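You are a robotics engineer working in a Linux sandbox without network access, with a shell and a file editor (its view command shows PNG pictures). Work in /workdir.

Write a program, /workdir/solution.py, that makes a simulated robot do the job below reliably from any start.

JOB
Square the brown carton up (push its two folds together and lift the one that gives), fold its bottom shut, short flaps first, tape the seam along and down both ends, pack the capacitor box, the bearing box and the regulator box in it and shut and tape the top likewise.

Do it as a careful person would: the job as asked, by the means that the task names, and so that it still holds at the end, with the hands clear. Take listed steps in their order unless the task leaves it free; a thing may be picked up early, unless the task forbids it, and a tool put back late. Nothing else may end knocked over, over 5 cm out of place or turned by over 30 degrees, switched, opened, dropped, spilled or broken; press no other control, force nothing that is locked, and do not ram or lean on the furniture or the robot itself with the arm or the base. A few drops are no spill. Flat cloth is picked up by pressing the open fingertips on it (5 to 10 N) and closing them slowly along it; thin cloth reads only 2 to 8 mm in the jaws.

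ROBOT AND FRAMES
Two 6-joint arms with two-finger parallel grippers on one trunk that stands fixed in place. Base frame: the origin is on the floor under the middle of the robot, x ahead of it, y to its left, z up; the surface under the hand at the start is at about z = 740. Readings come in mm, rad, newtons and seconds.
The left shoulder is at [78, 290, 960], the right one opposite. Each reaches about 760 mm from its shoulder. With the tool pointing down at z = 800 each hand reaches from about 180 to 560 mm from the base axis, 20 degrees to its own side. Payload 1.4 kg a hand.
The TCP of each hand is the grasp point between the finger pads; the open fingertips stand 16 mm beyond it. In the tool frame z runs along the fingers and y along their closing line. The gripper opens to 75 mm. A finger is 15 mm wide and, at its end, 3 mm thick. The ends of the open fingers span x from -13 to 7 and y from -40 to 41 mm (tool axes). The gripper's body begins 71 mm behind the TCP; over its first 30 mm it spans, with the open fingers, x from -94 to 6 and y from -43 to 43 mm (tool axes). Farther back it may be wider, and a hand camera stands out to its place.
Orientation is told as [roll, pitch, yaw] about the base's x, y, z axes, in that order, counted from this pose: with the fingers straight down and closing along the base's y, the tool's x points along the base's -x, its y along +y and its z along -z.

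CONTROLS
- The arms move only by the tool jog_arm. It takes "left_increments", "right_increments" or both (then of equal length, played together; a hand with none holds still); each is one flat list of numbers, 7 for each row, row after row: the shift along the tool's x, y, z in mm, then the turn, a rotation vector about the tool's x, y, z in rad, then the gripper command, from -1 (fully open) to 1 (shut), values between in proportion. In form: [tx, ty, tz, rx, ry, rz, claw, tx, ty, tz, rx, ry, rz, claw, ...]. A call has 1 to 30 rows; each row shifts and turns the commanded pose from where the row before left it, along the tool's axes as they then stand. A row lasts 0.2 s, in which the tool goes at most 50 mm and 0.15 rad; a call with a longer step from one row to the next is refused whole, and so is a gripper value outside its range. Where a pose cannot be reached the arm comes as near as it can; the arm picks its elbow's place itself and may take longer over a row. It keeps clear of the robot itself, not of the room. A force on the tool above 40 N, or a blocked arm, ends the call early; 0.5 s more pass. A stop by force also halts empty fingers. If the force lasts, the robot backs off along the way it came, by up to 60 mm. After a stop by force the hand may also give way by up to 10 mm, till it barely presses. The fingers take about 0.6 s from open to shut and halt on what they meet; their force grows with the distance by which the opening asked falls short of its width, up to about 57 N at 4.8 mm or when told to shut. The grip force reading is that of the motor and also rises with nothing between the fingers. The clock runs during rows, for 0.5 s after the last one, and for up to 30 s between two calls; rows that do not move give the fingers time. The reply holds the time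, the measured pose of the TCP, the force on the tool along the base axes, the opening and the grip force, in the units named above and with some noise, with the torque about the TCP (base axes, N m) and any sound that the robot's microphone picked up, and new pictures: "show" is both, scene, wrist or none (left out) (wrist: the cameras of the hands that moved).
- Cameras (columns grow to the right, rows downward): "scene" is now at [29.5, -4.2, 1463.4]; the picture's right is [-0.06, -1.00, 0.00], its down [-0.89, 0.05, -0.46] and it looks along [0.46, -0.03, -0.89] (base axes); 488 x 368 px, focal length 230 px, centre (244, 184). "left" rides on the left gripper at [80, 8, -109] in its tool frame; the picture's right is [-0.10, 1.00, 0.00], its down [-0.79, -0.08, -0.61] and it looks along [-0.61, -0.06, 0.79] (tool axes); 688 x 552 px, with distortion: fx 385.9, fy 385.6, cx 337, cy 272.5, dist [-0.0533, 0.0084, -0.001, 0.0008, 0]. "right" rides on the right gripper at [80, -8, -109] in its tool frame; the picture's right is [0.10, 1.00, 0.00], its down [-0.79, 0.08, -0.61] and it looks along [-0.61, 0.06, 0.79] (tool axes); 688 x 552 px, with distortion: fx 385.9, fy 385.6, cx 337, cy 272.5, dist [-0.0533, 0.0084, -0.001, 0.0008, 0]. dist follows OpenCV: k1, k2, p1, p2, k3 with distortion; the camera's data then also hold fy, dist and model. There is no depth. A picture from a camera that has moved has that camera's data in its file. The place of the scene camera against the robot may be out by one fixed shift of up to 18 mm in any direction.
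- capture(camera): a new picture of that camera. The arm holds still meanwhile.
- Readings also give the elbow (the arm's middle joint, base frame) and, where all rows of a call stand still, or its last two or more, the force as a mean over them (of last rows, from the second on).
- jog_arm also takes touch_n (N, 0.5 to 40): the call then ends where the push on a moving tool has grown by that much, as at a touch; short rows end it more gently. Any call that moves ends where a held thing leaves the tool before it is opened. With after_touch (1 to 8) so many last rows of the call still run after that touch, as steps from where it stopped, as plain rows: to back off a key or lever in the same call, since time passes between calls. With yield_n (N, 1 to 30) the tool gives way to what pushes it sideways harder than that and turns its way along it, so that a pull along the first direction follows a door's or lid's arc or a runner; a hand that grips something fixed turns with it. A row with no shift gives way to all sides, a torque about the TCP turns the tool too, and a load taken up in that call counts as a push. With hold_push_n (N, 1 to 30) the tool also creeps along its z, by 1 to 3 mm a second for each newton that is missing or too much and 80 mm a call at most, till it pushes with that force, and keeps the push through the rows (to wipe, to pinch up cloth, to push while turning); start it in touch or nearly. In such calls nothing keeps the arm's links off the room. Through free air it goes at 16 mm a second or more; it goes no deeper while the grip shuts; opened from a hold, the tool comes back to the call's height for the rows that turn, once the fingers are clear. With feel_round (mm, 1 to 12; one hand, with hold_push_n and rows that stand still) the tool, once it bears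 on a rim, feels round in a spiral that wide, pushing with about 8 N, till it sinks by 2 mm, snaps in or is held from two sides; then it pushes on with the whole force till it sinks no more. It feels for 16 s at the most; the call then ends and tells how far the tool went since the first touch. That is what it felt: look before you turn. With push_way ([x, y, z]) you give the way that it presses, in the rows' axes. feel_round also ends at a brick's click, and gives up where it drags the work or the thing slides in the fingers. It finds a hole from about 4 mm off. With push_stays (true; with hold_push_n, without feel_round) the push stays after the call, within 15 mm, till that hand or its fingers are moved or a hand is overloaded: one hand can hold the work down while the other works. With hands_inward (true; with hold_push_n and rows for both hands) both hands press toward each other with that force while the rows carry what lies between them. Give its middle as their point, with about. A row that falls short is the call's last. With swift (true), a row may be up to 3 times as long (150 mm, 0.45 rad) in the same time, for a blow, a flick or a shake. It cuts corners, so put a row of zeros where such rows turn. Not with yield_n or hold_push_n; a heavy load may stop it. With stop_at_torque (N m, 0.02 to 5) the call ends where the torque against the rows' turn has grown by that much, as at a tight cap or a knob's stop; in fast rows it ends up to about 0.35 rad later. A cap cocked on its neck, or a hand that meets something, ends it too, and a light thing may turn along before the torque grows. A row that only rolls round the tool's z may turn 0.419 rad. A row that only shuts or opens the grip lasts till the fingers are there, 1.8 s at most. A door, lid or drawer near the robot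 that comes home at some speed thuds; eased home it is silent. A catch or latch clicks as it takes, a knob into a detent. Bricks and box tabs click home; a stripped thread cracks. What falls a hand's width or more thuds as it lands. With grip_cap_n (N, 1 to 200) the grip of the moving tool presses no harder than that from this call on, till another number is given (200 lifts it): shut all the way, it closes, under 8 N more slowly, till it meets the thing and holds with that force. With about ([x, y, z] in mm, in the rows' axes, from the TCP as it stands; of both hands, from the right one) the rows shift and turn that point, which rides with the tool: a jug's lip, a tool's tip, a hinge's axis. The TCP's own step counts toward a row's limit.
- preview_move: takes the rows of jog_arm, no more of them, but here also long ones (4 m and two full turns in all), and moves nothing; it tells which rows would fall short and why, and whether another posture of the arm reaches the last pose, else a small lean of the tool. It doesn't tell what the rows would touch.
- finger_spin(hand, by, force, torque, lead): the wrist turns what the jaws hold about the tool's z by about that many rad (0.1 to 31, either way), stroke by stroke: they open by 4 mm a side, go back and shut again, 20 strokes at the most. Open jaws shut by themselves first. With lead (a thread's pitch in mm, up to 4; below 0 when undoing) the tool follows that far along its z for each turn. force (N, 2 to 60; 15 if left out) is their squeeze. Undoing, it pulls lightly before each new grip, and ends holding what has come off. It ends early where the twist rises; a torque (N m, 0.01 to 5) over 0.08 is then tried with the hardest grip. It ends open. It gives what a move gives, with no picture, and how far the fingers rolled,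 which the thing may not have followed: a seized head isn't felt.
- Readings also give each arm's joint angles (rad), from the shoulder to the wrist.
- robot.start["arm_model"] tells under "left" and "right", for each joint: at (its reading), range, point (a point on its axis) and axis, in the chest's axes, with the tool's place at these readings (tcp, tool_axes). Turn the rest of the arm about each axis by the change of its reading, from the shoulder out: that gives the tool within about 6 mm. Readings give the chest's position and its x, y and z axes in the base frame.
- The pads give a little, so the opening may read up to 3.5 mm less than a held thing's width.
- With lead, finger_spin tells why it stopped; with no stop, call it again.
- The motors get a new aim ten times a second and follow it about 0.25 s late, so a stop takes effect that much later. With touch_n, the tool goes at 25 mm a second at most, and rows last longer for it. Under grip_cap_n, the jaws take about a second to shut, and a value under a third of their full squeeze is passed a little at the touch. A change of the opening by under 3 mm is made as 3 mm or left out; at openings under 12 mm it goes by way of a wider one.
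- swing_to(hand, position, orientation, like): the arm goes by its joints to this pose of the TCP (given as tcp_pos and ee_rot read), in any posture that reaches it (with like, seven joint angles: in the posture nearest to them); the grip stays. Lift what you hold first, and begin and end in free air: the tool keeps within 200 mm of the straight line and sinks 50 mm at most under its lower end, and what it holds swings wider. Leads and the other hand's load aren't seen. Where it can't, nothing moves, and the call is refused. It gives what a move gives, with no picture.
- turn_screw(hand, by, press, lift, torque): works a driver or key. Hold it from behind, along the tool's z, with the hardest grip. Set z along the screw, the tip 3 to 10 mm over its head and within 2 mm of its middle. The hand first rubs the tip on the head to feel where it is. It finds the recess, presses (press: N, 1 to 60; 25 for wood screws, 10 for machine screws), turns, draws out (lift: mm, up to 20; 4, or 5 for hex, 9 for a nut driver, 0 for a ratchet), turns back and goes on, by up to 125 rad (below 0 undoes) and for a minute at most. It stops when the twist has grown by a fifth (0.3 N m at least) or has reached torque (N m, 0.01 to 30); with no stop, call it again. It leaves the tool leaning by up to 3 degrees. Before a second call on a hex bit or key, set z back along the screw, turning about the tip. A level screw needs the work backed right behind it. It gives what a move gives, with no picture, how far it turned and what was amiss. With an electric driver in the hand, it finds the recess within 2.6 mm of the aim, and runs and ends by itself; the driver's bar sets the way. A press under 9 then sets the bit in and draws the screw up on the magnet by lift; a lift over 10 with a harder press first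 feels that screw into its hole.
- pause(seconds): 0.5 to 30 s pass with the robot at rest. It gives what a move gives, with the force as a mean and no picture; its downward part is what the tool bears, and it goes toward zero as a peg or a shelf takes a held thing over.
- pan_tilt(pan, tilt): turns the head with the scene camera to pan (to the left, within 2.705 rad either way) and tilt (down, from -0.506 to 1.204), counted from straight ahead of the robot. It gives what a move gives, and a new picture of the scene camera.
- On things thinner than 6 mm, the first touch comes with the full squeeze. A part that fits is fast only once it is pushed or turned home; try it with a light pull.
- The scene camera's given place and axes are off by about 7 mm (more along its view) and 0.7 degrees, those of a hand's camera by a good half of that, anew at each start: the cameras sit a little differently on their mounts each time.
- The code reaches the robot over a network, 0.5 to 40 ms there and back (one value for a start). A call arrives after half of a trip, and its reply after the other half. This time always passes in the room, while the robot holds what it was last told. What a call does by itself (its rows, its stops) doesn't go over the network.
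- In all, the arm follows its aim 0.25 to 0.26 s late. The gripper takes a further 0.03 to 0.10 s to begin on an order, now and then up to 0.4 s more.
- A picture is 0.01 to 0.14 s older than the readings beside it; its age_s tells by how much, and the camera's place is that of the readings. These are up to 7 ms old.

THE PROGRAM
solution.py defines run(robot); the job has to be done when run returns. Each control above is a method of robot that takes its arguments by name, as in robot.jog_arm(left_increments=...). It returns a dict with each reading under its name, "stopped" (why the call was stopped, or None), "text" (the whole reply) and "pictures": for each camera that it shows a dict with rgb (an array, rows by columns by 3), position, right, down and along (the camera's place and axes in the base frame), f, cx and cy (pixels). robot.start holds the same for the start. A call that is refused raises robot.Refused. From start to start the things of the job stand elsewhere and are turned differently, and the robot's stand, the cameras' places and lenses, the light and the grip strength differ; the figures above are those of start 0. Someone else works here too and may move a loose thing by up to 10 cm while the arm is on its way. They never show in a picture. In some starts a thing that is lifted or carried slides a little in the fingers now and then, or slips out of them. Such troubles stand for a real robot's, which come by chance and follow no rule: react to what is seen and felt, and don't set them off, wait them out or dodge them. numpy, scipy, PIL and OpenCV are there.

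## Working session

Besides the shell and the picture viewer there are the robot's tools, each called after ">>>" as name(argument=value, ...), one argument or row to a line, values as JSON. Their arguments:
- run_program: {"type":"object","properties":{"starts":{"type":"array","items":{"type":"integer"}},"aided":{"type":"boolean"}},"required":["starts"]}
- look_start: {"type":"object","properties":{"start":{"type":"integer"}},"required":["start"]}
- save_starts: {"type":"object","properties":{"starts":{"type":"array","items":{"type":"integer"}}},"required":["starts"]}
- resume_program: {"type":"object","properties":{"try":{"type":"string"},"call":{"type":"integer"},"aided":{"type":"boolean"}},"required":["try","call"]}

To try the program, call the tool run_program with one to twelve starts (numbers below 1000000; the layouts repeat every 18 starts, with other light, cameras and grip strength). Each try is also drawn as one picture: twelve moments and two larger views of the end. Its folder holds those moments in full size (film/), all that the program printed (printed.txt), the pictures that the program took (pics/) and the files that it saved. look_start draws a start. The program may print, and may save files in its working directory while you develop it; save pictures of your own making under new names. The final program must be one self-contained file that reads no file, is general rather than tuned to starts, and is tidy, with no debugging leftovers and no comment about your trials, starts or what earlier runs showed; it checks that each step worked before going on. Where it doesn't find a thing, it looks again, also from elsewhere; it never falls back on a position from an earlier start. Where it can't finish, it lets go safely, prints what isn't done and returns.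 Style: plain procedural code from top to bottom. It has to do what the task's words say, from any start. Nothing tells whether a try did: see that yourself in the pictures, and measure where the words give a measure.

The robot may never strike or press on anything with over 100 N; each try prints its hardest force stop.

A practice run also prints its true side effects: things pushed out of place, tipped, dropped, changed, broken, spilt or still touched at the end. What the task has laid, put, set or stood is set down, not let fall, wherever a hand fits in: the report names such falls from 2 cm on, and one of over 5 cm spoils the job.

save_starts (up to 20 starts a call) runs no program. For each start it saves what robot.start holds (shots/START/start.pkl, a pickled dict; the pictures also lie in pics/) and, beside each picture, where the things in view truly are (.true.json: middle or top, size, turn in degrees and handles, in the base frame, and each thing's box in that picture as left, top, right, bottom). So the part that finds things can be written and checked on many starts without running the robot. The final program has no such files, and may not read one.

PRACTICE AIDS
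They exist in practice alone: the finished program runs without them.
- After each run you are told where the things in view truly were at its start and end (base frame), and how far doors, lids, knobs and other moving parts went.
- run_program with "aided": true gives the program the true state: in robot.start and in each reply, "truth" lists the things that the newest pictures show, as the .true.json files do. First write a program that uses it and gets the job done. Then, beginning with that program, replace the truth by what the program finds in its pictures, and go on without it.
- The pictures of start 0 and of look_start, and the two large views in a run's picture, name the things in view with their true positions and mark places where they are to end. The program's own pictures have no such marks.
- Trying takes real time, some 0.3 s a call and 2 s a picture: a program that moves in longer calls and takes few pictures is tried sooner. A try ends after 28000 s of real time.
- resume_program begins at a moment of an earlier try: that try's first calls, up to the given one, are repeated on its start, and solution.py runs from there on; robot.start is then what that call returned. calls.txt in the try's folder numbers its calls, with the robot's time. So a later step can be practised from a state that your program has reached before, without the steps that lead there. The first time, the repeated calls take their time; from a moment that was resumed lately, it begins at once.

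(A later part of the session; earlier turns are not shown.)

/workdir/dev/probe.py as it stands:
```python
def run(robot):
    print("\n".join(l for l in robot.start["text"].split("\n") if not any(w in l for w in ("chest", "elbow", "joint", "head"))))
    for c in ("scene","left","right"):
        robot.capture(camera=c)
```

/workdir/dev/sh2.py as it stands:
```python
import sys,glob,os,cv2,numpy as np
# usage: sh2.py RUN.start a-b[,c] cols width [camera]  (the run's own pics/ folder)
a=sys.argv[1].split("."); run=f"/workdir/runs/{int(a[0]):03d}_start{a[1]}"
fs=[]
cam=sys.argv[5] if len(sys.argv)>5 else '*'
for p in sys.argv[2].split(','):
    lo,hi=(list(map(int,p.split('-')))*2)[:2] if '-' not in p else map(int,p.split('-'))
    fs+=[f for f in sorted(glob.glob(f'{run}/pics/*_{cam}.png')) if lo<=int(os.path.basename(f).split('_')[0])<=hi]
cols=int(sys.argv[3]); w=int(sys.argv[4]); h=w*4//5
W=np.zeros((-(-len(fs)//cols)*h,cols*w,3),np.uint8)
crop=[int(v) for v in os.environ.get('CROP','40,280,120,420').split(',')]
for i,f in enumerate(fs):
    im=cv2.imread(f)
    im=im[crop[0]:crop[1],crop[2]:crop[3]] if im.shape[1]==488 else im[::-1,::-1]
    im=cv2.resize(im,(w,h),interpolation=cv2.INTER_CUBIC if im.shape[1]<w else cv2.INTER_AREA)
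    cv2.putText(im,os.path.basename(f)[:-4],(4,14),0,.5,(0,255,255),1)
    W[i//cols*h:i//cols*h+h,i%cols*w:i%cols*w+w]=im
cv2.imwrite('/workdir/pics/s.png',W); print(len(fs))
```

>>> resume_program(
  try="158_start247",
  call=201,
)

```text
start 247: the program ran to its end; ended at 318 s after 3 calls; force stops 0; side effects: none; picture: runs/161_start247/film.png
truly, at the start (base frame, mm): brown carton middle [468.0, -87.0, 742.0], turned -102.0 degrees; capacitor box middle [257.0, 167.0, 758.0], turned -68.0 degrees; brown carton inside top [425.0, -78.0, 818.0], turned -102.0 degrees; bearing box middle [605.0, 115.0, 754.0], turned -73.0 degrees; regulator box middle [409.0, 190.0, 762.0], turned 120.0 degrees; brown carton front bottom flap middle [381.0, -69.0, 742.0], turned to 0.0 degrees (shut 90.0, open 0.0); brown carton back bottom flap middle [350.0, -215.0, 751.0], turned to 0.0 degrees (shut 90.0, open 0.0); brown carton left bottom flap middle [392.0, -35.0, 748.0], turned to 0.0 degrees (shut 90.0, open 0.0); brown carton back wall middle [437.0, -234.0, 751.0], turned to 178.0 degrees (shut 90.0, open 0.0); brown carton left wall middle [475.0, -53.0, 748.0], turned to 2.0 degrees (shut 90.0, open 0.0); brown carton front top flap middle [555.0, -106.0, 742.0], turned to 0.0 degrees (shut 90.0, open 0.0); brown carton back top flap middle [524.0, -252.0, 751.0], turned to 0.0 degrees (shut 90.0, open 0.0); brown carton left top flap middle [559.0, -70.0, 748.0], turned to 0.0 degrees (shut 90.0, open 0.0)
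truly, at the end (base frame, mm): brown carton middle [346.0, -297.0, 866.0], turned -56.0 degrees; capacitor box middle [284.0, 388.0, 758.0], turned -2.0 degrees; brown carton inside top [410.0, -253.0, 911.0], turned -56.0 degrees; bearing box middle [382.0, 315.0, 754.0], turned -2.0 degrees; regulator box middle [282.0, 280.0, 762.0], turned 179.0 degrees; red tape gun middle [480.0, -572.0, 769.0], turned 58.0 degrees; brown carton right top flap middle [474.0, -349.0, 782.0], turned to -0.0 degrees (shut 90.0, open 0.0); brown carton right bottom flap middle [454.0, -316.0, 913.0], turned to 90.2 degrees (shut 90.0, open 0.0); brown carton front bottom flap middle [368.0, -282.0, 945.0], turned to 43.1 degrees (shut 90.0, open 0.0); brown carton front top flap middle [347.0, -296.0, 778.0], turned to 1.0 degrees (shut 90.0, open 0.0); brown carton back bottom flap middle [455.0, -231.0, 944.0], turned to 44.7 degrees (shut 90.0, open 0.0); brown carton back wall middle [477.0, -216.0, 866.0], turned to 92.6 degrees (shut 90.0, open 0.0); brown carton back top flap middle [477.0, -216.0, 778.0], turned to 0.1 degrees (shut 90.0, open 0.0); brown carton left bottom flap middle [369.0, -196.0, 910.0], turned to 95.1 degrees (shut 90.0, open 0.0); brown carton left wall middle [349.0, -163.0, 866.0], turned to 87.4 degrees (shut 90.0, open 0.0); brown carton left top flap middle [349.0, -163.0, 782.0], turned to -0.0 degrees (shut 90.0, open 0.0)
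truly, parts that move: brown carton front bottom flap turns from 90 (shut) to 0 (open) degrees: 0 at the start, -5 to 81.5 on the way, 43.1 at the end; brown carton back bottom flap turns from 90 (shut) to 0 (open) degrees: 0 at the start, -6 to 82.4 on the way, 44.7 at the end; brown carton left bottom flap turns from 90 (shut) to 0 (open) degrees: 0 at the start, 0 to 172 on the way, 95.1 at the end; brown carton back wall turns from 90 (shut) to 0 (open) degrees: 178 at the start, 45 to 178 on the way, 92.6 at the end; brown carton left wall turns from 90 (shut) to 0 (open) degrees: 2 at the start, 2 to 135 on the way, 87.4 at the end; brown carton front top flap turns from 90 (shut) to 0 (open) degrees: 0 at the start, -0.3 to 2.1 on the way, 1 at the end; brown carton back top flap turns from 90 (shut) to 0 (open) degrees: 0 at the start, 0 to 3.3 on the way, 0.1 at the end; brown carton left top flap turns from 90 (shut) to 0 (open) degrees: 0 at the start, 0 to 0 on the way, -0 at the end
time: 317.9
left_tcp_pos: [319.1, 389.9, 1012.3]
left_ee_rot: [-0.007, -0.299, 0.353]
left_ft_force: [0.0, -0.1, -0.3]
left_ft_torque: [0.01, -0.03, 0.01]
left_finger_gap: 0.0
left_finger_force: 39.4
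right_tcp_pos: [429.9, -592.9, 882.7]
right_ee_rot: [0.663, 0.215, -1.642]
right_ft_force: [0.3, -0.4, -0.3]
right_ft_torque: [-0.02, -0.05, 0.0]
right_finger_gap: 0.0
right_finger_force: 45.2
stopped in row 14 (right hand): the held thing left the tool; the commanded pose is now the measured one
```

```bash
cd /workdir && cp dev/final_160.py solution.py; CROP=0,368,0,488 python3 dev/sh2.py 160.251 0-9999 3 480; cp pics/s.png pics/t.png; CROP=0,368,0,488 python3 dev/sh2.py 161.247 0-9999 3 480; python3 -c "
import cv2,numpy as np
cv2.imwrite('pics/s.png',np.vstack([cv2.imread('pics/t.png'),cv2.imread('pics/s.png')]))"
```

```text
3
3
```

View /workdir/pics/s.png

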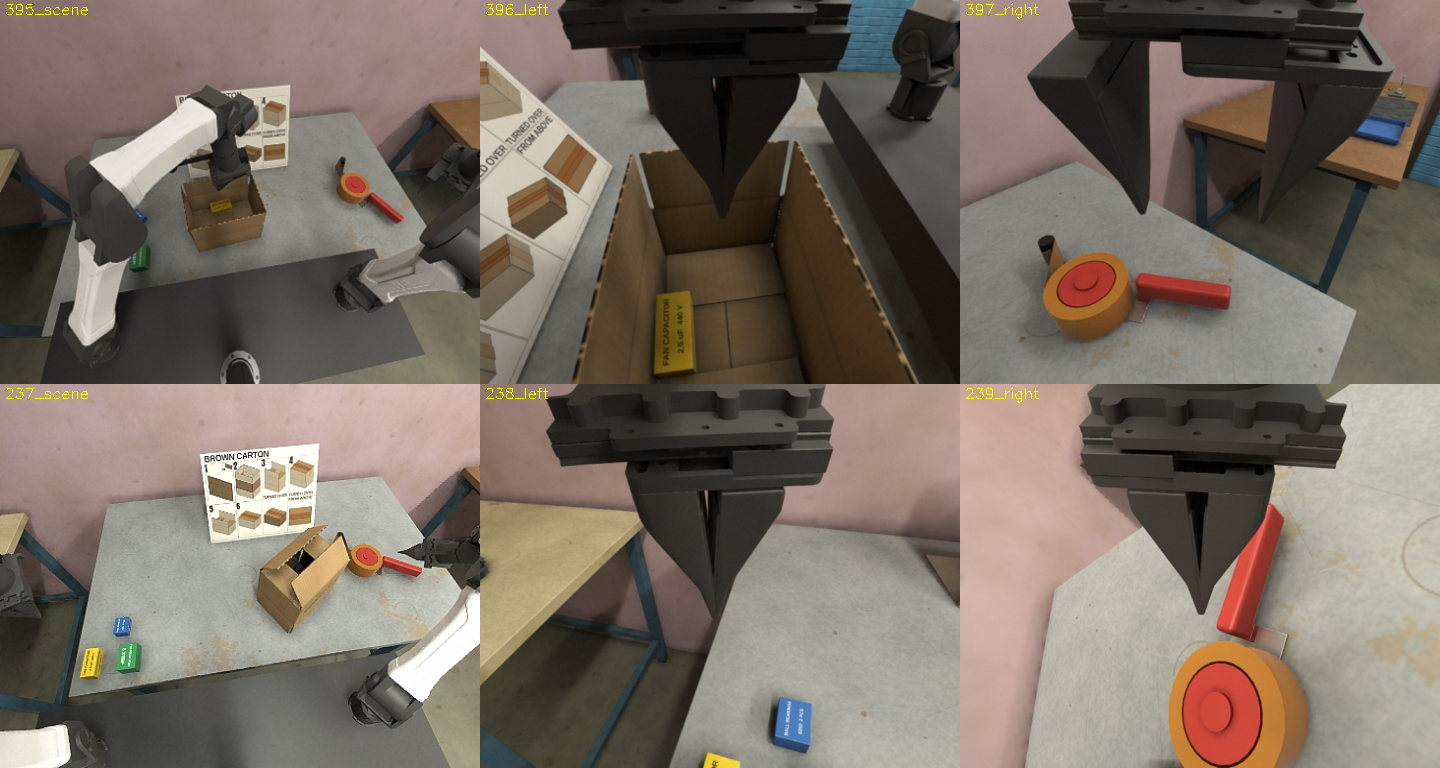

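```bash
cd /workdir && cp dev/probe.py solution.py
```

```text
(no output)
```

>>> resume_program(
  try="158_start251",
  call=530,
)

```text
start 251: the program ran to its end; ended at 756 s after 3 calls; force stops 0; side effects: pk gun is still touched; picture: runs/162_start251/film.png
truly, at the start (base frame, mm): brown carton middle [290.0, -25.0, 742.0], turned -90.0 degrees; capacitor box middle [392.0, 158.0, 758.0], turned -68.0 degrees; brown carton inside top [245.0, -25.0, 818.0], turned -90.0 degrees; bearing box middle [414.0, 297.0, 754.0], turned 44.0 degrees; regulator box middle [501.0, 176.0, 762.0], turned 169.0 degrees; brown carton left wall middle [290.0, 10.0, 748.0], turned to 2.0 degrees (shut 90.0, open 0.0); brown carton front top flap middle [379.0, -25.0, 742.0], turned to 0.0 degrees (shut 90.0, open 0.0); brown carton left top flap middle [375.0, 10.0, 748.0], turned to 0.0 degrees (shut 90.0, open 0.0); brown carton back wall middle [290.0, -175.0, 751.0], turned to 178.0 degrees (shut 90.0, open 0.0); brown carton back top flap middle [379.0, -175.0, 751.0], turned to 0.0 degrees (shut 90.0, open 0.0); brown carton front bottom flap middle [201.0, -25.0, 742.0], turned to 0.0 degrees (shut 90.0, open 0.0); brown carton left bottom flap middle [205.0, 10.0, 748.0], turned to 0.0 degrees (shut 90.0, open 0.0); brown carton back bottom flap middle [201.0, -175.0, 751.0], turned to 0.0 degrees (shut 90.0, open 0.0); carton leaflet middle [669.0, -100.0, 873.0], turned -90.0 degrees; red tape gun middle [304.0, -466.0, 769.0], turned 10.0 degrees
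truly, at the end (base frame, mm): brown carton middle [438.0, -5.0, 792.0], turned -90.0 degrees; capacitor box middle [418.0, -7.0, 763.0], turned -90.0 degrees; regulator box middle [373.0, -9.0, 768.0], turned 90.0 degrees; red tape gun middle [437.0, -536.0, 925.0], turned 107.0 degrees; brown carton left wall middle [362.0, 105.0, 792.0], turned to 87.4 degrees (shut 90.0, open 0.0); brown carton left top flap middle [363.0, 67.0, 833.0], turned to 98.5 degrees (shut 90.0, open 0.0); brown carton back top flap middle [285.0, -10.0, 881.0], turned to -0.1 degrees (shut 90.0, open 0.0); brown carton front top flap middle [438.0, -5.0, 881.0], turned to -0.0 degrees (shut 90.0, open 0.0)
truly, parts that move: brown carton left wall turns from 90 (shut) to 0 (open) degrees: 2 at the start, 2 to 87.4 on the way, 87.4 at the end; brown carton front top flap turns from 90 (shut) to 0 (open) degrees: 0 at the start, -0.6 to 0.7 on the way, -0 at the end; brown carton left top flap turns from 90 (shut) to 0 (open) degrees: 0 at the start, -1.5 to 172 on the way, 98.5 at the end; brown carton back wall turns from 90 (shut) to 0 (open) degrees: 178 at the start, 92.6 to 178 on the way, 92.6 at the end; brown carton back top flap turns from 90 (shut) to 0 (open) degrees: 0 at the start, -4.7 to 3 on the way, -0.1 at the end; brown carton front bottom flap turns from 90 (shut) to 0 (open) degrees: 0 at the start, 0 to 90.3 on the way, 90.2 at the end; brown carton left bottom flap turns from 90 (shut) to 0 (open) degrees: 0 at the start, 0 to 91.7 on the way, 91.7 at the end; brown carton back bottom flap turns from 90 (shut) to 0 (open) degrees: 0 at the start, 0 to 0 on the way, 0 at the end
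time: 756.1
left_tcp_pos: [311.8, 391.0, 1013.0]
left_ee_rot: [-0.002, -0.293, 0.344]
left_ft_force: [0.5, -0.4, -1.2]
left_ft_torque: [-0.03, -0.06, 0.0]
left_finger_gap: 14.2
left_finger_force: 0.2
right_tcp_pos: [452.0, -529.8, 968.1]
right_ee_rot: [0.621, -1.023, -0.436]
right_ft_force: [0.9, -3.4, -4.0]
right_ft_torque: [-0.07, -0.04, -0.02]
right_finger_gap: 21.8
right_finger_force: 53.9
```

```bash
cd /workdir && cp dev/final_160.py solution.py
```

```text
(no output)
```

>>> run_program(
  starts=[256,257,258,259,260,261,269,270,271,272,273,287],
)

```text
start 256: the program ran to its end; ended at 868 s after 584 calls; force stops 0; side effects: none; picture: runs/163_start256/film.png
truly, at the start (base frame, mm): brown carton middle [440.0, -175.0, 742.0], turned -90.0 degrees; capacitor box middle [302.0, -25.0, 758.0], turned -4.0 degrees; brown carton inside top [395.0, -175.0, 818.0], turned -90.0 degrees; bearing box middle [430.0, 42.0, 754.0], turned 141.0 degrees; regulator box middle [361.0, 126.0, 762.0], turned -96.0 degrees; brown carton front bottom flap middle [351.0, -175.0, 742.0], turned to 0.0 degrees (shut 90.0, open 0.0); brown carton left bottom flap middle [355.0, -140.0, 748.0], turned to 0.0 degrees (shut 90.0, open 0.0); brown carton back bottom flap middle [351.0, -325.0, 751.0], turned to 0.0 degrees (shut 90.0, open 0.0); brown carton left wall middle [440.0, -140.0, 748.0], turned to 2.0 degrees (shut 90.0, open 0.0); brown carton back wall middle [440.0, -325.0, 751.0], turned to 178.0 degrees (shut 90.0, open 0.0); brown carton left top flap middle [525.0, -140.0, 748.0], turned to 0.0 degrees (shut 90.0, open 0.0); brown carton front top flap middle [529.0, -175.0, 742.0], turned to 0.0 degrees (shut 90.0, open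 0.0); brown carton back top flap middle [529.0, -325.0, 751.0], turned to 0.0 degrees (shut 90.0, open 0.0)
truly, at the end (base frame, mm): brown carton middle [512.0, -64.0, 792.0], turned -89.0 degrees; red tape gun middle [453.0, -615.0, 769.0], turned 13.0 degrees; brown carton left wall middle [434.0, 44.0, 792.0], turned to 87.6 degrees (shut 90.0, open 0.0); brown carton left top flap middle [436.0, 6.0, 839.0], turned to 90.3 degrees (shut 90.0, open 0.0)
truly, parts that move: brown carton front bottom flap turns from 90 (shut) to 0 (open) degrees: 0 at the start, -5.4 to 90.3 on the way, 90.1 at the end; brown carton left bottom flap turns from 90 (shut) to 0 (open) degrees: 0 at the start, 0 to 170.4 on the way, 89.8 at the end; brown carton back bottom flap turns from 90 (shut) to 0 (open) degrees: 0 at the start, -5.2 to 90.3 on the way, 90.1 at the end; brown carton left wall turns from 90 (shut) to 0 (open) degrees: 2 at the start, 2 to 135 on the way, 87.6 at the end; brown carton back wall turns from 90 (shut) to 0 (open) degrees: 178 at the start, 45 to 178 on the way, 92.4 at the end; brown carton left top flap turns from 90 (shut) to 0 (open) degrees: 0 at the start, 0 to 170.2 on the way, 90.3 at the end; brown carton front top flap turns from 90 (shut) to 0 (open) degrees: 0 at the start, -5.6 to 90.4 on the way, 90.3 at the end; brown carton back top flap turns from 90 (shut) to 0 (open) degrees: 0 at the start, -4.2 to 90.4 on the way, 90.3 at the end
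The carton is packed, shut and taped.

start 257: the program ran to its end; ended at 1107 s after 747 calls; force stops 0; side effects: none; picture: runs/163_start257/film.png
truly, at the start (base frame, mm): brown carton middle [459.0, -12.0, 742.0], turned -102.0 degrees; capacitor box middle [323.0, 314.0, 758.0], turned -18.0 degrees; brown carton inside top [415.0, -3.0, 818.0], turned -102.0 degrees; bearing box middle [310.0, 151.0, 754.0], turned 96.0 degrees; regulator box middle [514.0, 247.0, 762.0], turned 131.0 degrees; brown carton back bottom flap middle [342.0, -141.0, 751.0], turned to 0.0 degrees (shut 90.0, open 0.0); brown carton back wall middle [429.0, -159.0, 751.0], turned to 178.0 degrees (shut 90.0, open 0.0); brown carton front bottom flap middle [372.0, 5.0, 742.0], turned to 0.0 degrees (shut 90.0, open 0.0); brown carton left bottom flap middle [383.0, 39.0, 748.0], turned to 0.0 degrees (shut 90.0, open 0.0); brown carton left wall middle [466.0, 22.0, 748.0], turned to 2.0 degrees (shut 90.0, open 0.0); brown carton back top flap middle [516.0, -177.0, 751.0], turned to 0.0 degrees (shut 90.0, open 0.0); brown carton front top flap middle [546.0, -30.0, 742.0], turned to 0.0 degrees (shut 90.0, open 0.0); brown carton left top flap middle [549.0, 5.0, 748.0], turned to 0.0 degrees (shut 90.0, open 0.0); red tape gun middle [511.0, -462.0, 769.0], turned 13.0 degrees
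truly, at the end (base frame, mm): brown carton middle [511.0, -60.0, 792.0], turned -87.0 degrees; red tape gun middle [519.0, -462.0, 769.0], turned 10.0 degrees; brown carton left wall middle [428.0, 44.0, 792.0], turned to 87.5 degrees (shut 90.0, open 0.0); brown carton left top flap middle [432.0, 6.0, 835.0], turned to 95.8 degrees (shut 90.0, open 0.0); brown carton right wall middle [440.0, -179.0, 792.0], turned to 87.5 degrees (shut 90.0, open 0.0)
truly, parts that move: brown carton back bottom flap turns from 90 (shut) to 0 (open) degrees: 0 at the start, -6.1 to 90.4 on the way, 90 at the end; brown carton back wall turns from 90 (shut) to 0 (open) degrees: 178 at the start, 45 to 178 on the way, 92.5 at the end; brown carton front bottom flap turns from 90 (shut) to 0 (open) degrees: 0 at the start, -4.2 to 90.4 on the way, 90 at the end; brown carton left bottom flap turns from 90 (shut) to 0 (open) degrees: 0 at the start, 0 to 172 on the way, 89.8 at the end; brown carton left wall turns from 90 (shut) to 0 (open) degrees: 2 at the start, 2 to 135 on the way, 87.5 at the end; brown carton back top flap turns from 90 (shut) to 0 (open) degrees: 0 at the start, -3.6 to 90.4 on the way, 90.3 at the end; brown carton front top flap turns from 90 (shut) to 0 (open) degrees: 0 at the start, -6.5 to 90.5 on the way, 90.4 at the end; brown carton left top flap turns from 90 (shut) to 0 (open) degrees: 0 at the start, -2.8 to 172 on the way, 95.8 at the end
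The carton is packed, shut and taped.

start 258: the program ran to its end; ended at 987 s after 649 calls; force stops 0; side effects: none; picture: runs/163_start258/film.png
truly, at the start (base frame, mm): brown carton middle [375.0, -150.0, 742.0], turned -81.0 degrees; capacitor box middle [348.0, 160.0, 758.0], turned -73.0 degrees; brown carton inside top [331.0, -157.0, 818.0], turned -81.0 degrees; bearing box middle [414.0, 45.0, 754.0], turned 22.0 degrees; regulator box middle [502.0, 148.0, 762.0], turned 177.0 degrees; brown carton back wall middle [399.0, -298.0, 751.0], turned to 178.0 degrees (shut 90.0, open 0.0); brown carton back bottom flap middle [311.0, -312.0, 751.0], turned to 0.0 degrees (shut 90.0, open 0.0); brown carton front bottom flap middle [287.0, -164.0, 742.0], turned to 0.0 degrees (shut 90.0, open 0.0); brown carton left wall middle [369.0, -115.0, 748.0], turned to 2.0 degrees (shut 90.0, open 0.0); brown carton left bottom flap middle [285.0, -129.0, 748.0], turned to 0.0 degrees (shut 90.0, open 0.0); brown carton back top flap middle [487.0, -283.0, 751.0], turned to 0.0 degrees (shut 90.0, open 0.0); brown carton front top flap middle [463.0, -135.0, 742.0], turned to 0.0 degrees (shut 90.0, open 0.0); brown carton left top flap middle [453.0, -101.0, 748.0], turned to 0.0 degrees (shut 90.0, open 0.0); carton leaflet middle [707.0, -111.0, 873.0], turned -91.0 degrees; red tape gun middle [537.0, -582.0, 769.0], turned 17.0 degrees
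truly, at the end (base frame, mm): brown carton middle [512.0, -64.0, 792.0], turned -88.0 degrees; brown carton left wall middle [431.0, 42.0, 792.0], turned to 87.4 degrees (shut 90.0, open 0.0); red tape gun middle [542.0, -603.0, 769.0], turned 18.0 degrees; brown carton left top flap middle [434.0, 4.0, 838.0], turned to 91.9 degrees (shut 90.0, open 0.0)
truly, parts that move: brown carton back wall turns from 90 (shut) to 0 (open) degrees: 178 at the start, 45 to 178 on the way, 92.6 at the end; brown carton back bottom flap turns from 90 (shut) to 0 (open) degrees: 0 at the start, -4.9 to 90.4 on the way, 90.1 at the end; brown carton front bottom flap turns from 90 (shut) to 0 (open) degrees: 0 at the start, -11.7 to 90.4 on the way, 90.1 at the end; brown carton left wall turns from 90 (shut) to 0 (open) degrees: 2 at the start, 2 to 135 on the way, 87.4 at the end; brown carton left bottom flap turns from 90 (shut) to 0 (open) degrees: 0 at the start, 0 to 172 on the way, 89.7 at the end; brown carton back top flap turns from 90 (shut) to 0 (open) degrees: 0 at the start, -6.4 to 90.3 on the way, 90.3 at the end; brown carton front top flap turns from 90 (shut) to 0 (open) degrees: 0 at the start, -5.9 to 90.3 on the way, 90.3 at the end; brown carton left top flap turns from 90 (shut) to 0 (open) degrees: 0 at the start, 0 to 172 on the way, 91.9 at the end
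The carton is packed, shut and taped.

start 259: the program ran to its end; ended at 947 s after 621 calls; force stops 0; side effects: none; picture: runs/163_start259/film.png
truly, at the start (base frame, mm): brown carton middle [340.0, -215.0, 742.0], turned -99.0 degrees; capacitor box middle [398.0, 137.0, 758.0], turned -139.0 degrees; brown carton inside top [296.0, -208.0, 818.0], turned -99.0 degrees; bearing box middle [274.0, 27.0, 754.0], turned -77.0 degrees; regulator box middle [506.0, 126.0, 762.0], turned 81.0 degrees; brown carton left wall middle [346.0, -180.0, 748.0], turned to 2.0 degrees (shut 90.0, open 0.0); brown carton left top flap middle [430.0, -194.0, 748.0], turned to 0.0 degrees (shut 90.0, open 0.0); brown carton front top flap middle [428.0, -229.0, 742.0], turned to 0.0 degrees (shut 90.0, open 0.0); brown carton back wall middle [316.0, -363.0, 751.0], turned to 178.0 degrees (shut 90.0, open 0.0); brown carton left bottom flap middle [262.0, -166.0, 748.0], turned to 0.0 degrees (shut 90.0, open 0.0); brown carton front bottom flap middle [253.0, -200.0, 742.0], turned to 0.0 degrees (shut 90.0, open 0.0); brown carton back top flap middle [404.0, -377.0, 751.0], turned to 0.0 degrees (shut 90.0, open 0.0); brown carton back bottom flap middle [228.0, -348.0, 751.0], turned to 0.0 degrees (shut 90.0, open 0.0); carton leaflet middle [719.0, -250.0, 873.0], turned -90.0 degrees; red tape gun middle [354.0, -616.0, 769.0], turned 10.0 degrees
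truly, at the end (base frame, mm): brown carton middle [507.0, -62.0, 792.0], turned -87.0 degrees; red tape gun middle [358.0, -625.0, 769.0], turned 7.0 degrees; brown carton left wall middle [425.0, 42.0, 792.0], turned to 87.4 degrees (shut 90.0, open 0.0); brown carton left top flap middle [428.0, 4.0, 838.0], turned to 91.3 degrees (shut 90.0, open 0.0)
truly, parts that move: brown carton left wall turns from 90 (shut) to 0 (open) degrees: 2 at the start, 2 to 134.4 on the way, 87.4 at the end; brown carton left top flap turns from 90 (shut) to 0 (open) degrees: 0 at the start, -1.5 to 172 on the way, 91.3 at the end; brown carton front top flap turns from 90 (shut) to 0 (open) degrees: 0 at the start, -5.7 to 90.4 on the way, 90.3 at the end; brown carton back wall turns from 90 (shut) to 0 (open) degrees: 178 at the start, 45.6 to 178 on the way, 92.6 at the end; brown carton left bottom flap turns from 90 (shut) to 0 (open) degrees: 0 at the start, 0 to 172 on the way, 89.7 at the end; brown carton front bottom flap turns from 90 (shut) to 0 (open) degrees: 0 at the start, -5.5 to 90.3 on the way, 90 at the end; brown carton back top flap turns from 90 (shut) to 0 (open) degrees: 0 at the start, -3.2 to 90.5 on the way, 90.4 at the end; brown carton back bottom flap turns from 90 (shut) to 0 (open) degrees: 0 at the start, -5.6 to 90.3 on the way, 90.1 at the end
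The carton is packed, shut and taped.

start 260: the program ran to its end; ended at 910 s after 606 calls; force stops 0; side effects: none; picture: runs/163_start260/film.png
truly, at the start (base frame, mm): brown carton middle [539.0, -193.0, 742.0], turned -103.0 degrees; capacitor box middle [351.0, -29.0, 758.0], turned 142.0 degrees; brown carton inside top [496.0, -183.0, 818.0], turned -103.0 degrees; bearing box middle [372.0, 69.0, 754.0], turned 58.0 degrees; regulator box middle [543.0, 102.0, 762.0], turned -100.0 degrees; brown carton back bottom flap middle [418.0, -319.0, 751.0], turned to 0.0 degrees (shut 90.0, open 0.0); brown carton front bottom flap middle [453.0, -173.0, 742.0], turned to 0.0 degrees (shut 90.0, open 0.0); brown carton left bottom flap middle [464.0, -140.0, 748.0], turned to 0.0 degrees (shut 90.0, open 0.0); brown carton right bottom flap middle [414.0, -354.0, 744.0], turned to -0.0 degrees (shut 90.0, open 0.0); brown carton back wall middle [505.0, -339.0, 751.0], turned to 178.0 degrees (shut 90.0, open 0.0); brown carton left wall middle [547.0, -159.0, 748.0], turned to 2.0 degrees (shut 90.0, open 0.0); brown carton back top flap middle [591.0, -360.0, 751.0], turned to 0.0 degrees (shut 90.0, open 0.0); brown carton front top flap middle [626.0, -214.0, 742.0], turned to 0.0 degrees (shut 90.0, open 0.0); brown carton left top flap middle [630.0, -179.0, 748.0], turned to 0.0 degrees (shut 90.0, open 0.0)
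truly, at the end (base frame, mm): brown carton middle [519.0, -76.0, 792.0], turned -91.0 degrees; brown carton left wall middle [443.0, 34.0, 792.0], turned to 87.5 degrees (shut 90.0, open 0.0)
truly, parts that move: brown carton back bottom flap turns from 90 (shut) to 0 (open) degrees: 0 at the start, -2.9 to 90.3 on the way, 90.1 at the end; brown carton front bottom flap turns from 90 (shut) to 0 (open) degrees: 0 at the start, -13.8 to 90.3 on the way, 90.1 at the end; brown carton left bottom flap turns from 90 (shut) to 0 (open) degrees: 0 at the start, 0 to 166.7 on the way, 89.7 at the end; brown carton right bottom flap turns from 90 (shut) to 0 (open) degrees: -0 at the start, -1.2 to 154 on the way, 89.7 at the end; brown carton back wall turns from 90 (shut) to 0 (open) degrees: 178 at the start, 45 to 178 on the way, 92.5 at the end; brown carton left wall turns from 90 (shut) to 0 (open) degrees: 2 at the start, 2 to 135 on the way, 87.5 at the end; brown carton back top flap turns from 90 (shut) to 0 (open) degrees: 0 at the start, -8.7 to 90.4 on the way, 90.4 at the end; brown carton front top flap turns from 90 (shut) to 0 (open) degrees: 0 at the start, -2.6 to 90.1 on the way, 90.1 at the end
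The carton is packed, shut and taped.

start 261: the program ran to its end; ended at 1139 s after 765 calls; force stops 0; side effects: none; picture: runs/163_start261/film.png
truly, at the start (base frame, mm): brown carton middle [476.0, -199.0, 742.0], turned -76.0 degrees; capacitor box middle [268.0, -6.0, 758.0], turned -163.0 degrees; brown carton inside top [433.0, -210.0, 818.0], turned -76.0 degrees; bearing box middle [277.0, -84.0, 754.0], turned -130.0 degrees; regulator box middle [531.0, 12.0, 762.0], turned -88.0 degrees; brown carton left bottom flap middle [385.0, -186.0, 748.0], turned to 0.0 degrees (shut 90.0, open 0.0); brown carton front bottom flap middle [390.0, -221.0, 742.0], turned to 0.0 degrees (shut 90.0, open 0.0); brown carton back bottom flap middle [428.0, -366.0, 751.0], turned to 0.0 degrees (shut 90.0, open 0.0); brown carton left wall middle [467.0, -165.0, 748.0], turned to 2.0 degrees (shut 90.0, open 0.0); brown carton back wall middle [514.0, -344.0, 751.0], turned to 178.0 degrees (shut 90.0, open 0.0); brown carton left top flap middle [550.0, -144.0, 748.0], turned to 0.0 degrees (shut 90.0, open 0.0); brown carton front top flap middle [562.0, -177.0, 742.0], turned to 0.0 degrees (shut 90.0, open 0.0); brown carton back top flap middle [600.0, -322.0, 751.0], turned to 0.0 degrees (shut 90.0, open 0.0)
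truly, at the end (base frame, mm): brown carton middle [509.0, -64.0, 792.0], turned -89.0 degrees; red tape gun middle [363.0, -663.0, 769.0], turned 15.0 degrees; brown carton left wall middle [430.0, 43.0, 792.0], turned to 87.9 degrees (shut 90.0, open 0.0); brown carton left top flap middle [432.0, 5.0, 836.0], turned to 94.6 degrees (shut 90.0, open 0.0)
truly, parts that move: brown carton left bottom flap turns from 90 (shut) to 0 (open) degrees: 0 at the start, 0 to 172 on the way, 89.8 at the end; brown carton front bottom flap turns from 90 (shut) to 0 (open) degrees: 0 at the start, -6.7 to 90.5 on the way, 90 at the end; brown carton back bottom flap turns from 90 (shut) to 0 (open) degrees: 0 at the start, -4.7 to 90.4 on the way, 90.2 at the end; brown carton left wall turns from 90 (shut) to 0 (open) degrees: 2 at the start, 2 to 135 on the way, 87.9 at the end; brown carton back wall turns from 90 (shut) to 0 (open) degrees: 178 at the start, 45 to 178 on the way, 92.1 at the end; brown carton left top flap turns from 90 (shut) to 0 (open) degrees: 0 at the start, -0.9 to 172 on the way, 94.6 at the end; brown carton front top flap turns from 90 (shut) to 0 (open) degrees: 0 at the start, -5.1 to 90.5 on the way, 90.5 at the end; brown carton back top flap turns from 90 (shut) to 0 (open) degrees: 0 at the start, -7.4 to 90.4 on the way, 90.3 at the end
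The carton is packed, shut and taped.

start 269: the program ran to its end; ended at 1008 s after 660 calls; force stops 0; side effects: none; picture: runs/163_start269/film.png
truly, at the start (base frame, mm): brown carton middle [290.0, -25.0, 742.0], turned -90.0 degrees; capacitor box middle [392.0, 158.0, 758.0], turned -68.0 degrees; brown carton inside top [245.0, -25.0, 818.0], turned -90.0 degrees; bearing box middle [414.0, 297.0, 754.0], turned 44.0 degrees; regulator box middle [501.0, 176.0, 762.0], turned 169.0 degrees; brown carton front top flap middle [379.0, -25.0, 742.0], turned to 0.0 degrees (shut 90.0, open 0.0); brown carton left wall middle [290.0, 10.0, 748.0], turned to 2.0 degrees (shut 90.0, open 0.0); brown carton back wall middle [290.0, -175.0, 751.0], turned to 178.0 degrees (shut 90.0, open 0.0); brown carton left top flap middle [375.0, 10.0, 748.0], turned to 0.0 degrees (shut 90.0, open 0.0); brown carton back top flap middle [379.0, -175.0, 751.0], turned to 0.0 degrees (shut 90.0, open 0.0); brown carton front bottom flap middle [201.0, -25.0, 742.0], turned to 0.0 degrees (shut 90.0, open 0.0); brown carton left bottom flap middle [205.0, 10.0, 748.0], turned to 0.0 degrees (shut 90.0, open 0.0); brown carton back bottom flap middle [201.0, -175.0, 751.0], turned to 0.0 degrees (shut 90.0, open 0.0); carton leaflet middle [669.0, -100.0, 873.0], turned -90.0 degrees; red tape gun middle [304.0, -466.0, 769.0], turned 10.0 degrees
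truly, at the end (base frame, mm): brown carton middle [502.0, -62.0, 792.0], turned -87.0 degrees; red tape gun middle [301.0, -470.0, 769.0], turned 7.0 degrees; brown carton left wall middle [419.0, 42.0, 792.0], turned to 87.4 degrees (shut 90.0, open 0.0); brown carton left top flap middle [423.0, 4.0, 834.0], turned to 98.1 degrees (shut 90.0, open 0.0)
truly, parts that move: brown carton front top flap turns from 90 (shut) to 0 (open) degrees: 0 at the start, -6.3 to 90.5 on the way, 90.5 at the end; brown carton left wall turns from 90 (shut) to 0 (open) degrees: 2 at the start, 2 to 135 on the way, 87.4 at the end; brown carton back wall turns from 90 (shut) to 0 (open) degrees: 178 at the start, 45 to 178 on the way, 92.6 at the end; brown carton left top flap turns from 90 (shut) to 0 (open) degrees: 0 at the start, -0.5 to 172 on the way, 98.1 at the end; brown carton back top flap turns from 90 (shut) to 0 (open) degrees: 0 at the start, -4.2 to 90.5 on the way, 90.4 at the end; brown carton front bottom flap turns from 90 (shut) to 0 (open) degrees: 0 at the start, -5.3 to 90.5 on the way, 90.3 at the end; brown carton left bottom flap turns from 90 (shut) to 0 (open) degrees: 0 at the start, 0 to 172 on the way, 94.3 at the end; brown carton back bottom flap turns from 90 (shut) to 0 (open) degrees: 0 at the start, -6 to 90.5 on the way, 90.2 at the end
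The carton is packed, shut and taped.

start 270: the program ran to its end; ended at 969 s after 641 calls; force stops 0; side effects: none; picture: runs/163_start270/film.png
truly, at the start (base frame, mm): brown carton middle [332.0, -89.0, 742.0], turned -85.0 degrees; capacitor box middle [369.0, 84.0, 758.0], turned -72.0 degrees; brown carton inside top [288.0, -93.0, 818.0], turned -85.0 degrees; bearing box middle [536.0, 183.0, 754.0], turned 44.0 degrees; regulator box middle [416.0, 187.0, 762.0], turned 102.0 degrees; brown carton back wall middle [346.0, -238.0, 751.0], turned to 178.0 degrees (shut 90.0, open 0.0); brown carton back top flap middle [434.0, -230.0, 751.0], turned to 0.0 degrees (shut 90.0, open 0.0); brown carton back bottom flap middle [257.0, -246.0, 751.0], turned to 0.0 degrees (shut 90.0, open 0.0); brown carton left wall middle [329.0, -54.0, 748.0], turned to 2.0 degrees (shut 90.0, open 0.0); brown carton front top flap middle [421.0, -81.0, 742.0], turned to 0.0 degrees (shut 90.0, open 0.0); brown carton front bottom flap middle [244.0, -97.0, 742.0], turned to 0.0 degrees (shut 90.0, open 0.0); brown carton left top flap middle [414.0, -46.0, 748.0], turned to 0.0 degrees (shut 90.0, open 0.0); brown carton left bottom flap middle [245.0, -62.0, 748.0], turned to 0.0 degrees (shut 90.0, open 0.0); red tape gun middle [426.0, -434.0, 769.0], turned 14.0 degrees; carton leaflet middle [723.0, -225.0, 873.0], turned -96.0 degrees
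truly, at the end (base frame, mm): brown carton middle [505.0, -67.0, 792.0], turned -90.0 degrees; red tape gun middle [431.0, -429.0, 769.0], turned 10.0 degrees; brown carton left wall middle [427.0, 41.0, 792.0], turned to 87.7 degrees (shut 90.0, open 0.0); brown carton left top flap middle [429.0, 3.0, 838.0], turned to 91.1 degrees (shut 90.0, open 0.0)
truly, parts that move: brown carton back wall turns from 90 (shut) to 0 (open) degrees: 178 at the start, 45 to 178 on the way, 92.3 at the end; brown carton back top flap turns from 90 (shut) to 0 (open) degrees: 0 at the start, -5.6 to 90.3 on the way, 90.2 at the end; brown carton back bottom flap turns from 90 (shut) to 0 (open) degrees: 0 at the start, -6.4 to 90.3 on the way, 90 at the end; brown carton left wall turns from 90 (shut) to 0 (open) degrees: 2 at the start, 2 to 135 on the way, 87.7 at the end; brown carton front top flap turns from 90 (shut) to 0 (open) degrees: 0 at the start, -5.9 to 90.4 on the way, 90.3 at the end; brown carton front bottom flap turns from 90 (shut) to 0 (open) degrees: 0 at the start, -5.1 to 90.3 on the way, 90 at the end; brown carton left top flap turns from 90 (shut) to 0 (open) degrees: 0 at the start, -1.5 to 172 on the way, 91.1 at the end; brown carton left bottom flap turns from 90 (shut) to 0 (open) degrees: 0 at the start, 0 to 172 on the way, 89.7 at the end
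The carton is packed, shut and taped.

start 271: the program ran to its end; ended at 1025 s after 713 calls; force stops 0; side effects: none; picture: runs/163_start271/film.png
truly, at the start (base frame, mm): brown carton middle [445.0, -152.0, 742.0], turned -88.0 degrees; capacitor box middle [353.0, 257.0, 758.0], turned 151.0 degrees; brown carton inside top [401.0, -153.0, 818.0], turned -88.0 degrees; bearing box middle [486.0, 185.0, 754.0], turned -122.0 degrees; regulator box middle [378.0, 42.0, 762.0], turned 155.0 degrees; brown carton left bottom flap middle [359.0, -119.0, 748.0], turned to 0.0 degrees (shut 90.0, open 0.0); brown carton front bottom flap middle [356.0, -155.0, 742.0], turned to 0.0 degrees (shut 90.0, open 0.0); brown carton left wall middle [444.0, -116.0, 748.0], turned to 2.0 degrees (shut 90.0, open 0.0); brown carton back bottom flap middle [361.0, -304.0, 751.0], turned to 0.0 degrees (shut 90.0, open 0.0); brown carton back wall middle [450.0, -301.0, 751.0], turned to 178.0 degrees (shut 90.0, open 0.0); brown carton left top flap middle [529.0, -114.0, 748.0], turned to 0.0 degrees (shut 90.0, open 0.0); brown carton front top flap middle [534.0, -149.0, 742.0], turned to 0.0 degrees (shut 90.0, open 0.0); brown carton back top flap middle [539.0, -298.0, 751.0], turned to 0.0 degrees (shut 90.0, open 0.0)
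truly, at the end (base frame, mm): brown carton middle [473.0, -209.0, 792.0], turned -54.0 degrees; regulator box middle [425.0, -250.0, 768.0], turned 126.0 degrees; brown carton back top flap middle [373.0, -288.0, 871.0], turned to 43.3 degrees (shut 90.0, open 0.0); brown carton back wall middle [352.0, -303.0, 792.0], turned to 91.7 degrees (shut 90.0, open 0.0); brown carton right top flap middle [455.0, -316.0, 836.0], turned to 94.7 degrees (shut 90.0, open 0.0); red tape gun middle [480.0, -529.0, 769.0], turned 11.0 degrees; brown carton right wall middle [479.0, -346.0, 792.0], turned to 88.3 degrees (shut 90.0, open 0.0); brown carton left top flap middle [370.0, -196.0, 838.0], turned to 91.9 degrees (shut 90.0, open 0.0); brown carton front top flap middle [451.0, -225.0, 870.0], turned to 45.9 degrees (shut 90.0, open 0.0); brown carton right bottom flap middle [455.0, -316.0, 745.0], turned to 89.7 degrees (shut 90.0, open 0.0); brown carton left wall middle [347.0, -166.0, 792.0], turned to 88.3 degrees (shut 90.0, open 0.0); brown carton left bottom flap middle [370.0, -196.0, 745.0], turned to 89.8 degrees (shut 90.0, open 0.0)
truly, parts that move: brown carton left bottom flap turns from 90 (shut) to 0 (open) degrees: 0 at the start, 0 to 172 on the way, 89.8 at the end; brown carton front bottom flap turns from 90 (shut) to 0 (open) degrees: 0 at the start, -9.4 to 90.4 on the way, 90.2 at the end; brown carton left wall turns from 90 (shut) to 0 (open) degrees: 2 at the start, 2 to 135 on the way, 88.3 at the end; brown carton back bottom flap turns from 90 (shut) to 0 (open) degrees: 0 at the start, -5.9 to 90.6 on the way, 90.2 at the end; brown carton back wall turns from 90 (shut) to 0 (open) degrees: 178 at the start, 45 to 178 on the way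, 91.7 at the end; brown carton left top flap turns from 90 (shut) to 0 (open) degrees: 0 at the start, 0 to 172 on the way, 91.9 at the end; brown carton front top flap turns from 90 (shut) to 0 (open) degrees: 0 at the start, -3.9 to 81.8 on the way, 45.9 at the end; brown carton back top flap turns from 90 (shut) to 0 (open) degrees: 0 at the start, -5.1 to 82.1 on the way, 43.3 at the end
Stopped because the carton was moved. Not done: tape the top; lay the tape gun down after the top; slide the carton back after the top; put the tape gun back.

start 272: the program ran to its end; ended at 916 s after 607 calls; force stops 0; side effects: none; picture: runs/163_start272/film.png
truly, at the start (base frame, mm): brown carton middle [472.0, -201.0, 742.0], turned -88.0 degrees; capacitor box middle [511.0, -22.0, 758.0], turned 82.0 degrees; brown carton inside top [428.0, -202.0, 818.0], turned -88.0 degrees; bearing box middle [266.0, 55.0, 754.0], turned 83.0 degrees; regulator box middle [365.0, -45.0, 762.0], turned -175.0 degrees; brown carton back bottom flap middle [388.0, -353.0, 751.0], turned to 0.0 degrees (shut 90.0, open 0.0); brown carton left bottom flap middle [386.0, -168.0, 748.0], turned to 0.0 degrees (shut 90.0, open 0.0); brown carton front bottom flap middle [384.0, -203.0, 742.0], turned to 0.0 degrees (shut 90.0, open 0.0); brown carton back wall middle [476.0, -351.0, 751.0], turned to 178.0 degrees (shut 90.0, open 0.0); brown carton left wall middle [471.0, -166.0, 748.0], turned to 2.0 degrees (shut 90.0, open 0.0); brown carton back top flap middle [565.0, -348.0, 751.0], turned to 0.0 degrees (shut 90.0, open 0.0); brown carton left top flap middle [556.0, -163.0, 748.0], turned to 0.0 degrees (shut 90.0, open 0.0); brown carton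 front top flap middle [561.0, -198.0, 742.0], turned to 0.0 degrees (shut 90.0, open 0.0); red tape gun middle [414.0, -621.0, 769.0], turned 24.0 degrees
truly, at the end (base frame, mm): brown carton middle [510.0, -78.0, 792.0], turned -90.0 degrees; red tape gun middle [409.0, -611.0, 769.0], turned 29.0 degrees; brown carton left wall middle [433.0, 33.0, 792.0], turned to 89.2 degrees (shut 90.0, open 0.0)
truly, parts that move: brown carton back bottom flap turns from 90 (shut) to 0 (open) degrees: 0 at the start, -5.7 to 90.3 on the way, 90.2 at the end; brown carton left bottom flap turns from 90 (shut) to 0 (open) degrees: 0 at the start, 0 to 169.6 on the way, 89.7 at the end; brown carton front bottom flap turns from 90 (shut) to 0 (open) degrees: 0 at the start, -9 to 90.3 on the way, 90 at the end; brown carton back wall turns from 90 (shut) to 0 (open) degrees: 178 at the start, 45 to 178 on the way, 90.8 at the end; brown carton left wall turns from 90 (shut) to 0 (open) degrees: 2 at the start, 2 to 135 on the way, 89.2 at the end; brown carton back top flap turns from 90 (shut) to 0 (open) degrees: 0 at the start, -8.1 to 90.4 on the way, 90.4 at the end; brown carton left top flap turns from 90 (shut) to 0 (open) degrees: 0 at the start, 0 to 163.5 on the way, 90.5 at the end; brown carton front top flap turns from 90 (shut) to 0 (open) degrees: 0 at the start, -3.9 to 90.2 on the way, 90.2 at the end
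The carton is packed, shut and taped.

start 273: the program ran to its end; ended at 820 s after 562 calls; force stops 0; side effects: none; picture: runs/163_start273/film.png
truly, at the start (base frame, mm): brown carton middle [525.0, -205.0, 742.0], turned -103.0 degrees; capacitor box middle [516.0, -5.0, 758.0], turned 11.0 degrees; brown carton inside top [482.0, -195.0, 818.0], turned -103.0 degrees; bearing box middle [303.0, -87.0, 754.0], turned 14.0 degrees; regulator box middle [454.0, 195.0, 762.0], turned -26.0 degrees; brown carton back bottom flap middle [405.0, -331.0, 751.0], turned to 0.0 degrees (shut 90.0, open 0.0); brown carton front bottom flap middle [439.0, -185.0, 742.0], turned to 0.0 degrees (shut 90.0, open 0.0); brown carton right bottom flap middle [400.0, -366.0, 744.0], turned to -0.0 degrees (shut 90.0, open 0.0); brown carton left bottom flap middle [451.0, -152.0, 748.0], turned to 0.0 degrees (shut 90.0, open 0.0); brown carton back wall middle [491.0, -351.0, 751.0], turned to 178.0 degrees (shut 90.0, open 0.0); brown carton left wall middle [533.0, -171.0, 748.0], turned to 2.0 degrees (shut 90.0, open 0.0); brown carton back top flap middle [578.0, -372.0, 751.0], turned to 0.0 degrees (shut 90.0, open 0.0); brown carton front top flap middle [612.0, -226.0, 742.0], turned to 0.0 degrees (shut 90.0, open 0.0); brown carton left top flap middle [616.0, -191.0, 748.0], turned to 0.0 degrees (shut 90.0, open 0.0)
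truly, at the end (base frame, mm): brown carton middle [516.0, -71.0, 792.0], turned -91.0 degrees; red tape gun middle [470.0, -611.0, 769.0], turned -6.0 degrees; brown carton left wall middle [440.0, 39.0, 792.0], turned to 87.4 degrees (shut 90.0, open 0.0)
truly, parts that move: brown carton back bottom flap turns from 90 (shut) to 0 (open) degrees: 0 at the start, -5.2 to 90.3 on the way, 90.1 at the end; brown carton front bottom flap turns from 90 (shut) to 0 (open) degrees: 0 at the start, -5.6 to 90.4 on the way, 90.2 at the end; brown carton right bottom flap turns from 90 (shut) to 0 (open) degrees: -0 at the start, -0 to 154.6 on the way, 89.7 at the end; brown carton left bottom flap turns from 90 (shut) to 0 (open) degrees: 0 at the start, 0 to 172 on the way, 91.8 at the end; brown carton back wall turns from 90 (shut) to 0 (open) degrees: 178 at the start, 46.6 to 178 on the way, 92.6 at the end; brown carton left wall turns from 90 (shut) to 0 (open) degrees: 2 at the start, 2 to 133.4 on the way, 87.4 at the end; brown carton back top flap turns from 90 (shut) to 0 (open) degrees: 0 at the start, -5.8 to 90.4 on the way, 90.3 at the end; brown carton front top flap turns from 90 (shut) to 0 (open) degrees: 0 at the start, -5.6 to 90.5 on the way, 90.4 at the end
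The carton is packed, shut and taped.

start 287: the program ran to its end; ended at 930 s after 623 calls; force stops 0; side effects: none; picture: runs/163_start287/film.png
truly, at the start (base frame, mm): brown carton middle [290.0, -25.0, 742.0], turned -90.0 degrees; capacitor box middle [392.0, 158.0, 758.0], turned -68.0 degrees; brown carton inside top [245.0, -25.0, 818.0], turned -90.0 degrees; bearing box middle [414.0, 297.0, 754.0], turned 44.0 degrees; regulator box middle [501.0, 176.0, 762.0], turned 169.0 degrees; brown carton left wall middle [290.0, 10.0, 748.0], turned to 2.0 degrees (shut 90.0, open 0.0); brown carton left bottom flap middle [205.0, 10.0, 748.0], turned to 0.0 degrees (shut 90.0, open 0.0); brown carton front bottom flap middle [201.0, -25.0, 742.0], turned to 0.0 degrees (shut 90.0, open 0.0); brown carton left top flap middle [375.0, 10.0, 748.0], turned to 0.0 degrees (shut 90.0, open 0.0); brown carton front top flap middle [379.0, -25.0, 742.0], turned to 0.0 degrees (shut 90.0, open 0.0); brown carton back wall middle [290.0, -175.0, 751.0], turned to 178.0 degrees (shut 90.0, open 0.0); brown carton back bottom flap middle [201.0, -175.0, 751.0], turned to 0.0 degrees (shut 90.0, open 0.0); brown carton back top flap middle [379.0, -175.0, 751.0], turned to 0.0 degrees (shut 90.0, open 0.0); carton leaflet middle [669.0, -100.0, 873.0], turned -90.0 degrees
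truly, at the end (base frame, mm): brown carton middle [507.0, -66.0, 792.0], turned -88.0 degrees; red tape gun middle [302.0, -474.0, 769.0], turned 7.0 degrees; brown carton left wall middle [427.0, 40.0, 792.0], turned to 87.4 degrees (shut 90.0, open 0.0); brown carton left top flap middle [430.0, 2.0, 836.0], turned to 95.2 degrees (shut 90.0, open 0.0)
truly, parts that move: brown carton left wall turns from 90 (shut) to 0 (open) degrees: 2 at the start, 2 to 135 on the way, 87.4 at the end; brown carton left bottom flap turns from 90 (shut) to 0 (open) degrees: 0 at the start, 0 to 172 on the way, 89.8 at the end; brown carton front bottom flap turns from 90 (shut) to 0 (open) degrees: 0 at the start, -4.3 to 90.4 on the way, 90.2 at the end; brown carton left top flap turns from 90 (shut) to 0 (open) degrees: 0 at the start, 0 to 172 on the way, 95.2 at the end; brown carton front top flap turns from 90 (shut) to 0 (open) degrees: 0 at the start, -5.8 to 90.5 on the way, 90.4 at the end; brown carton back wall turns from 90 (shut) to 0 (open) degrees: 178 at the start, 45 to 178 on the way, 92.6 at the end; brown carton back bottom flap turns from 90 (shut) to 0 (open) degrees: 0 at the start, -6.2 to 90.3 on the way, 90.1 at the end; brown carton back top flap turns from 90 (shut) to 0 (open) degrees: 0 at the start, -5.5 to 90.5 on the way, 90.4 at the end
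The carton is packed, shut and taped.
```

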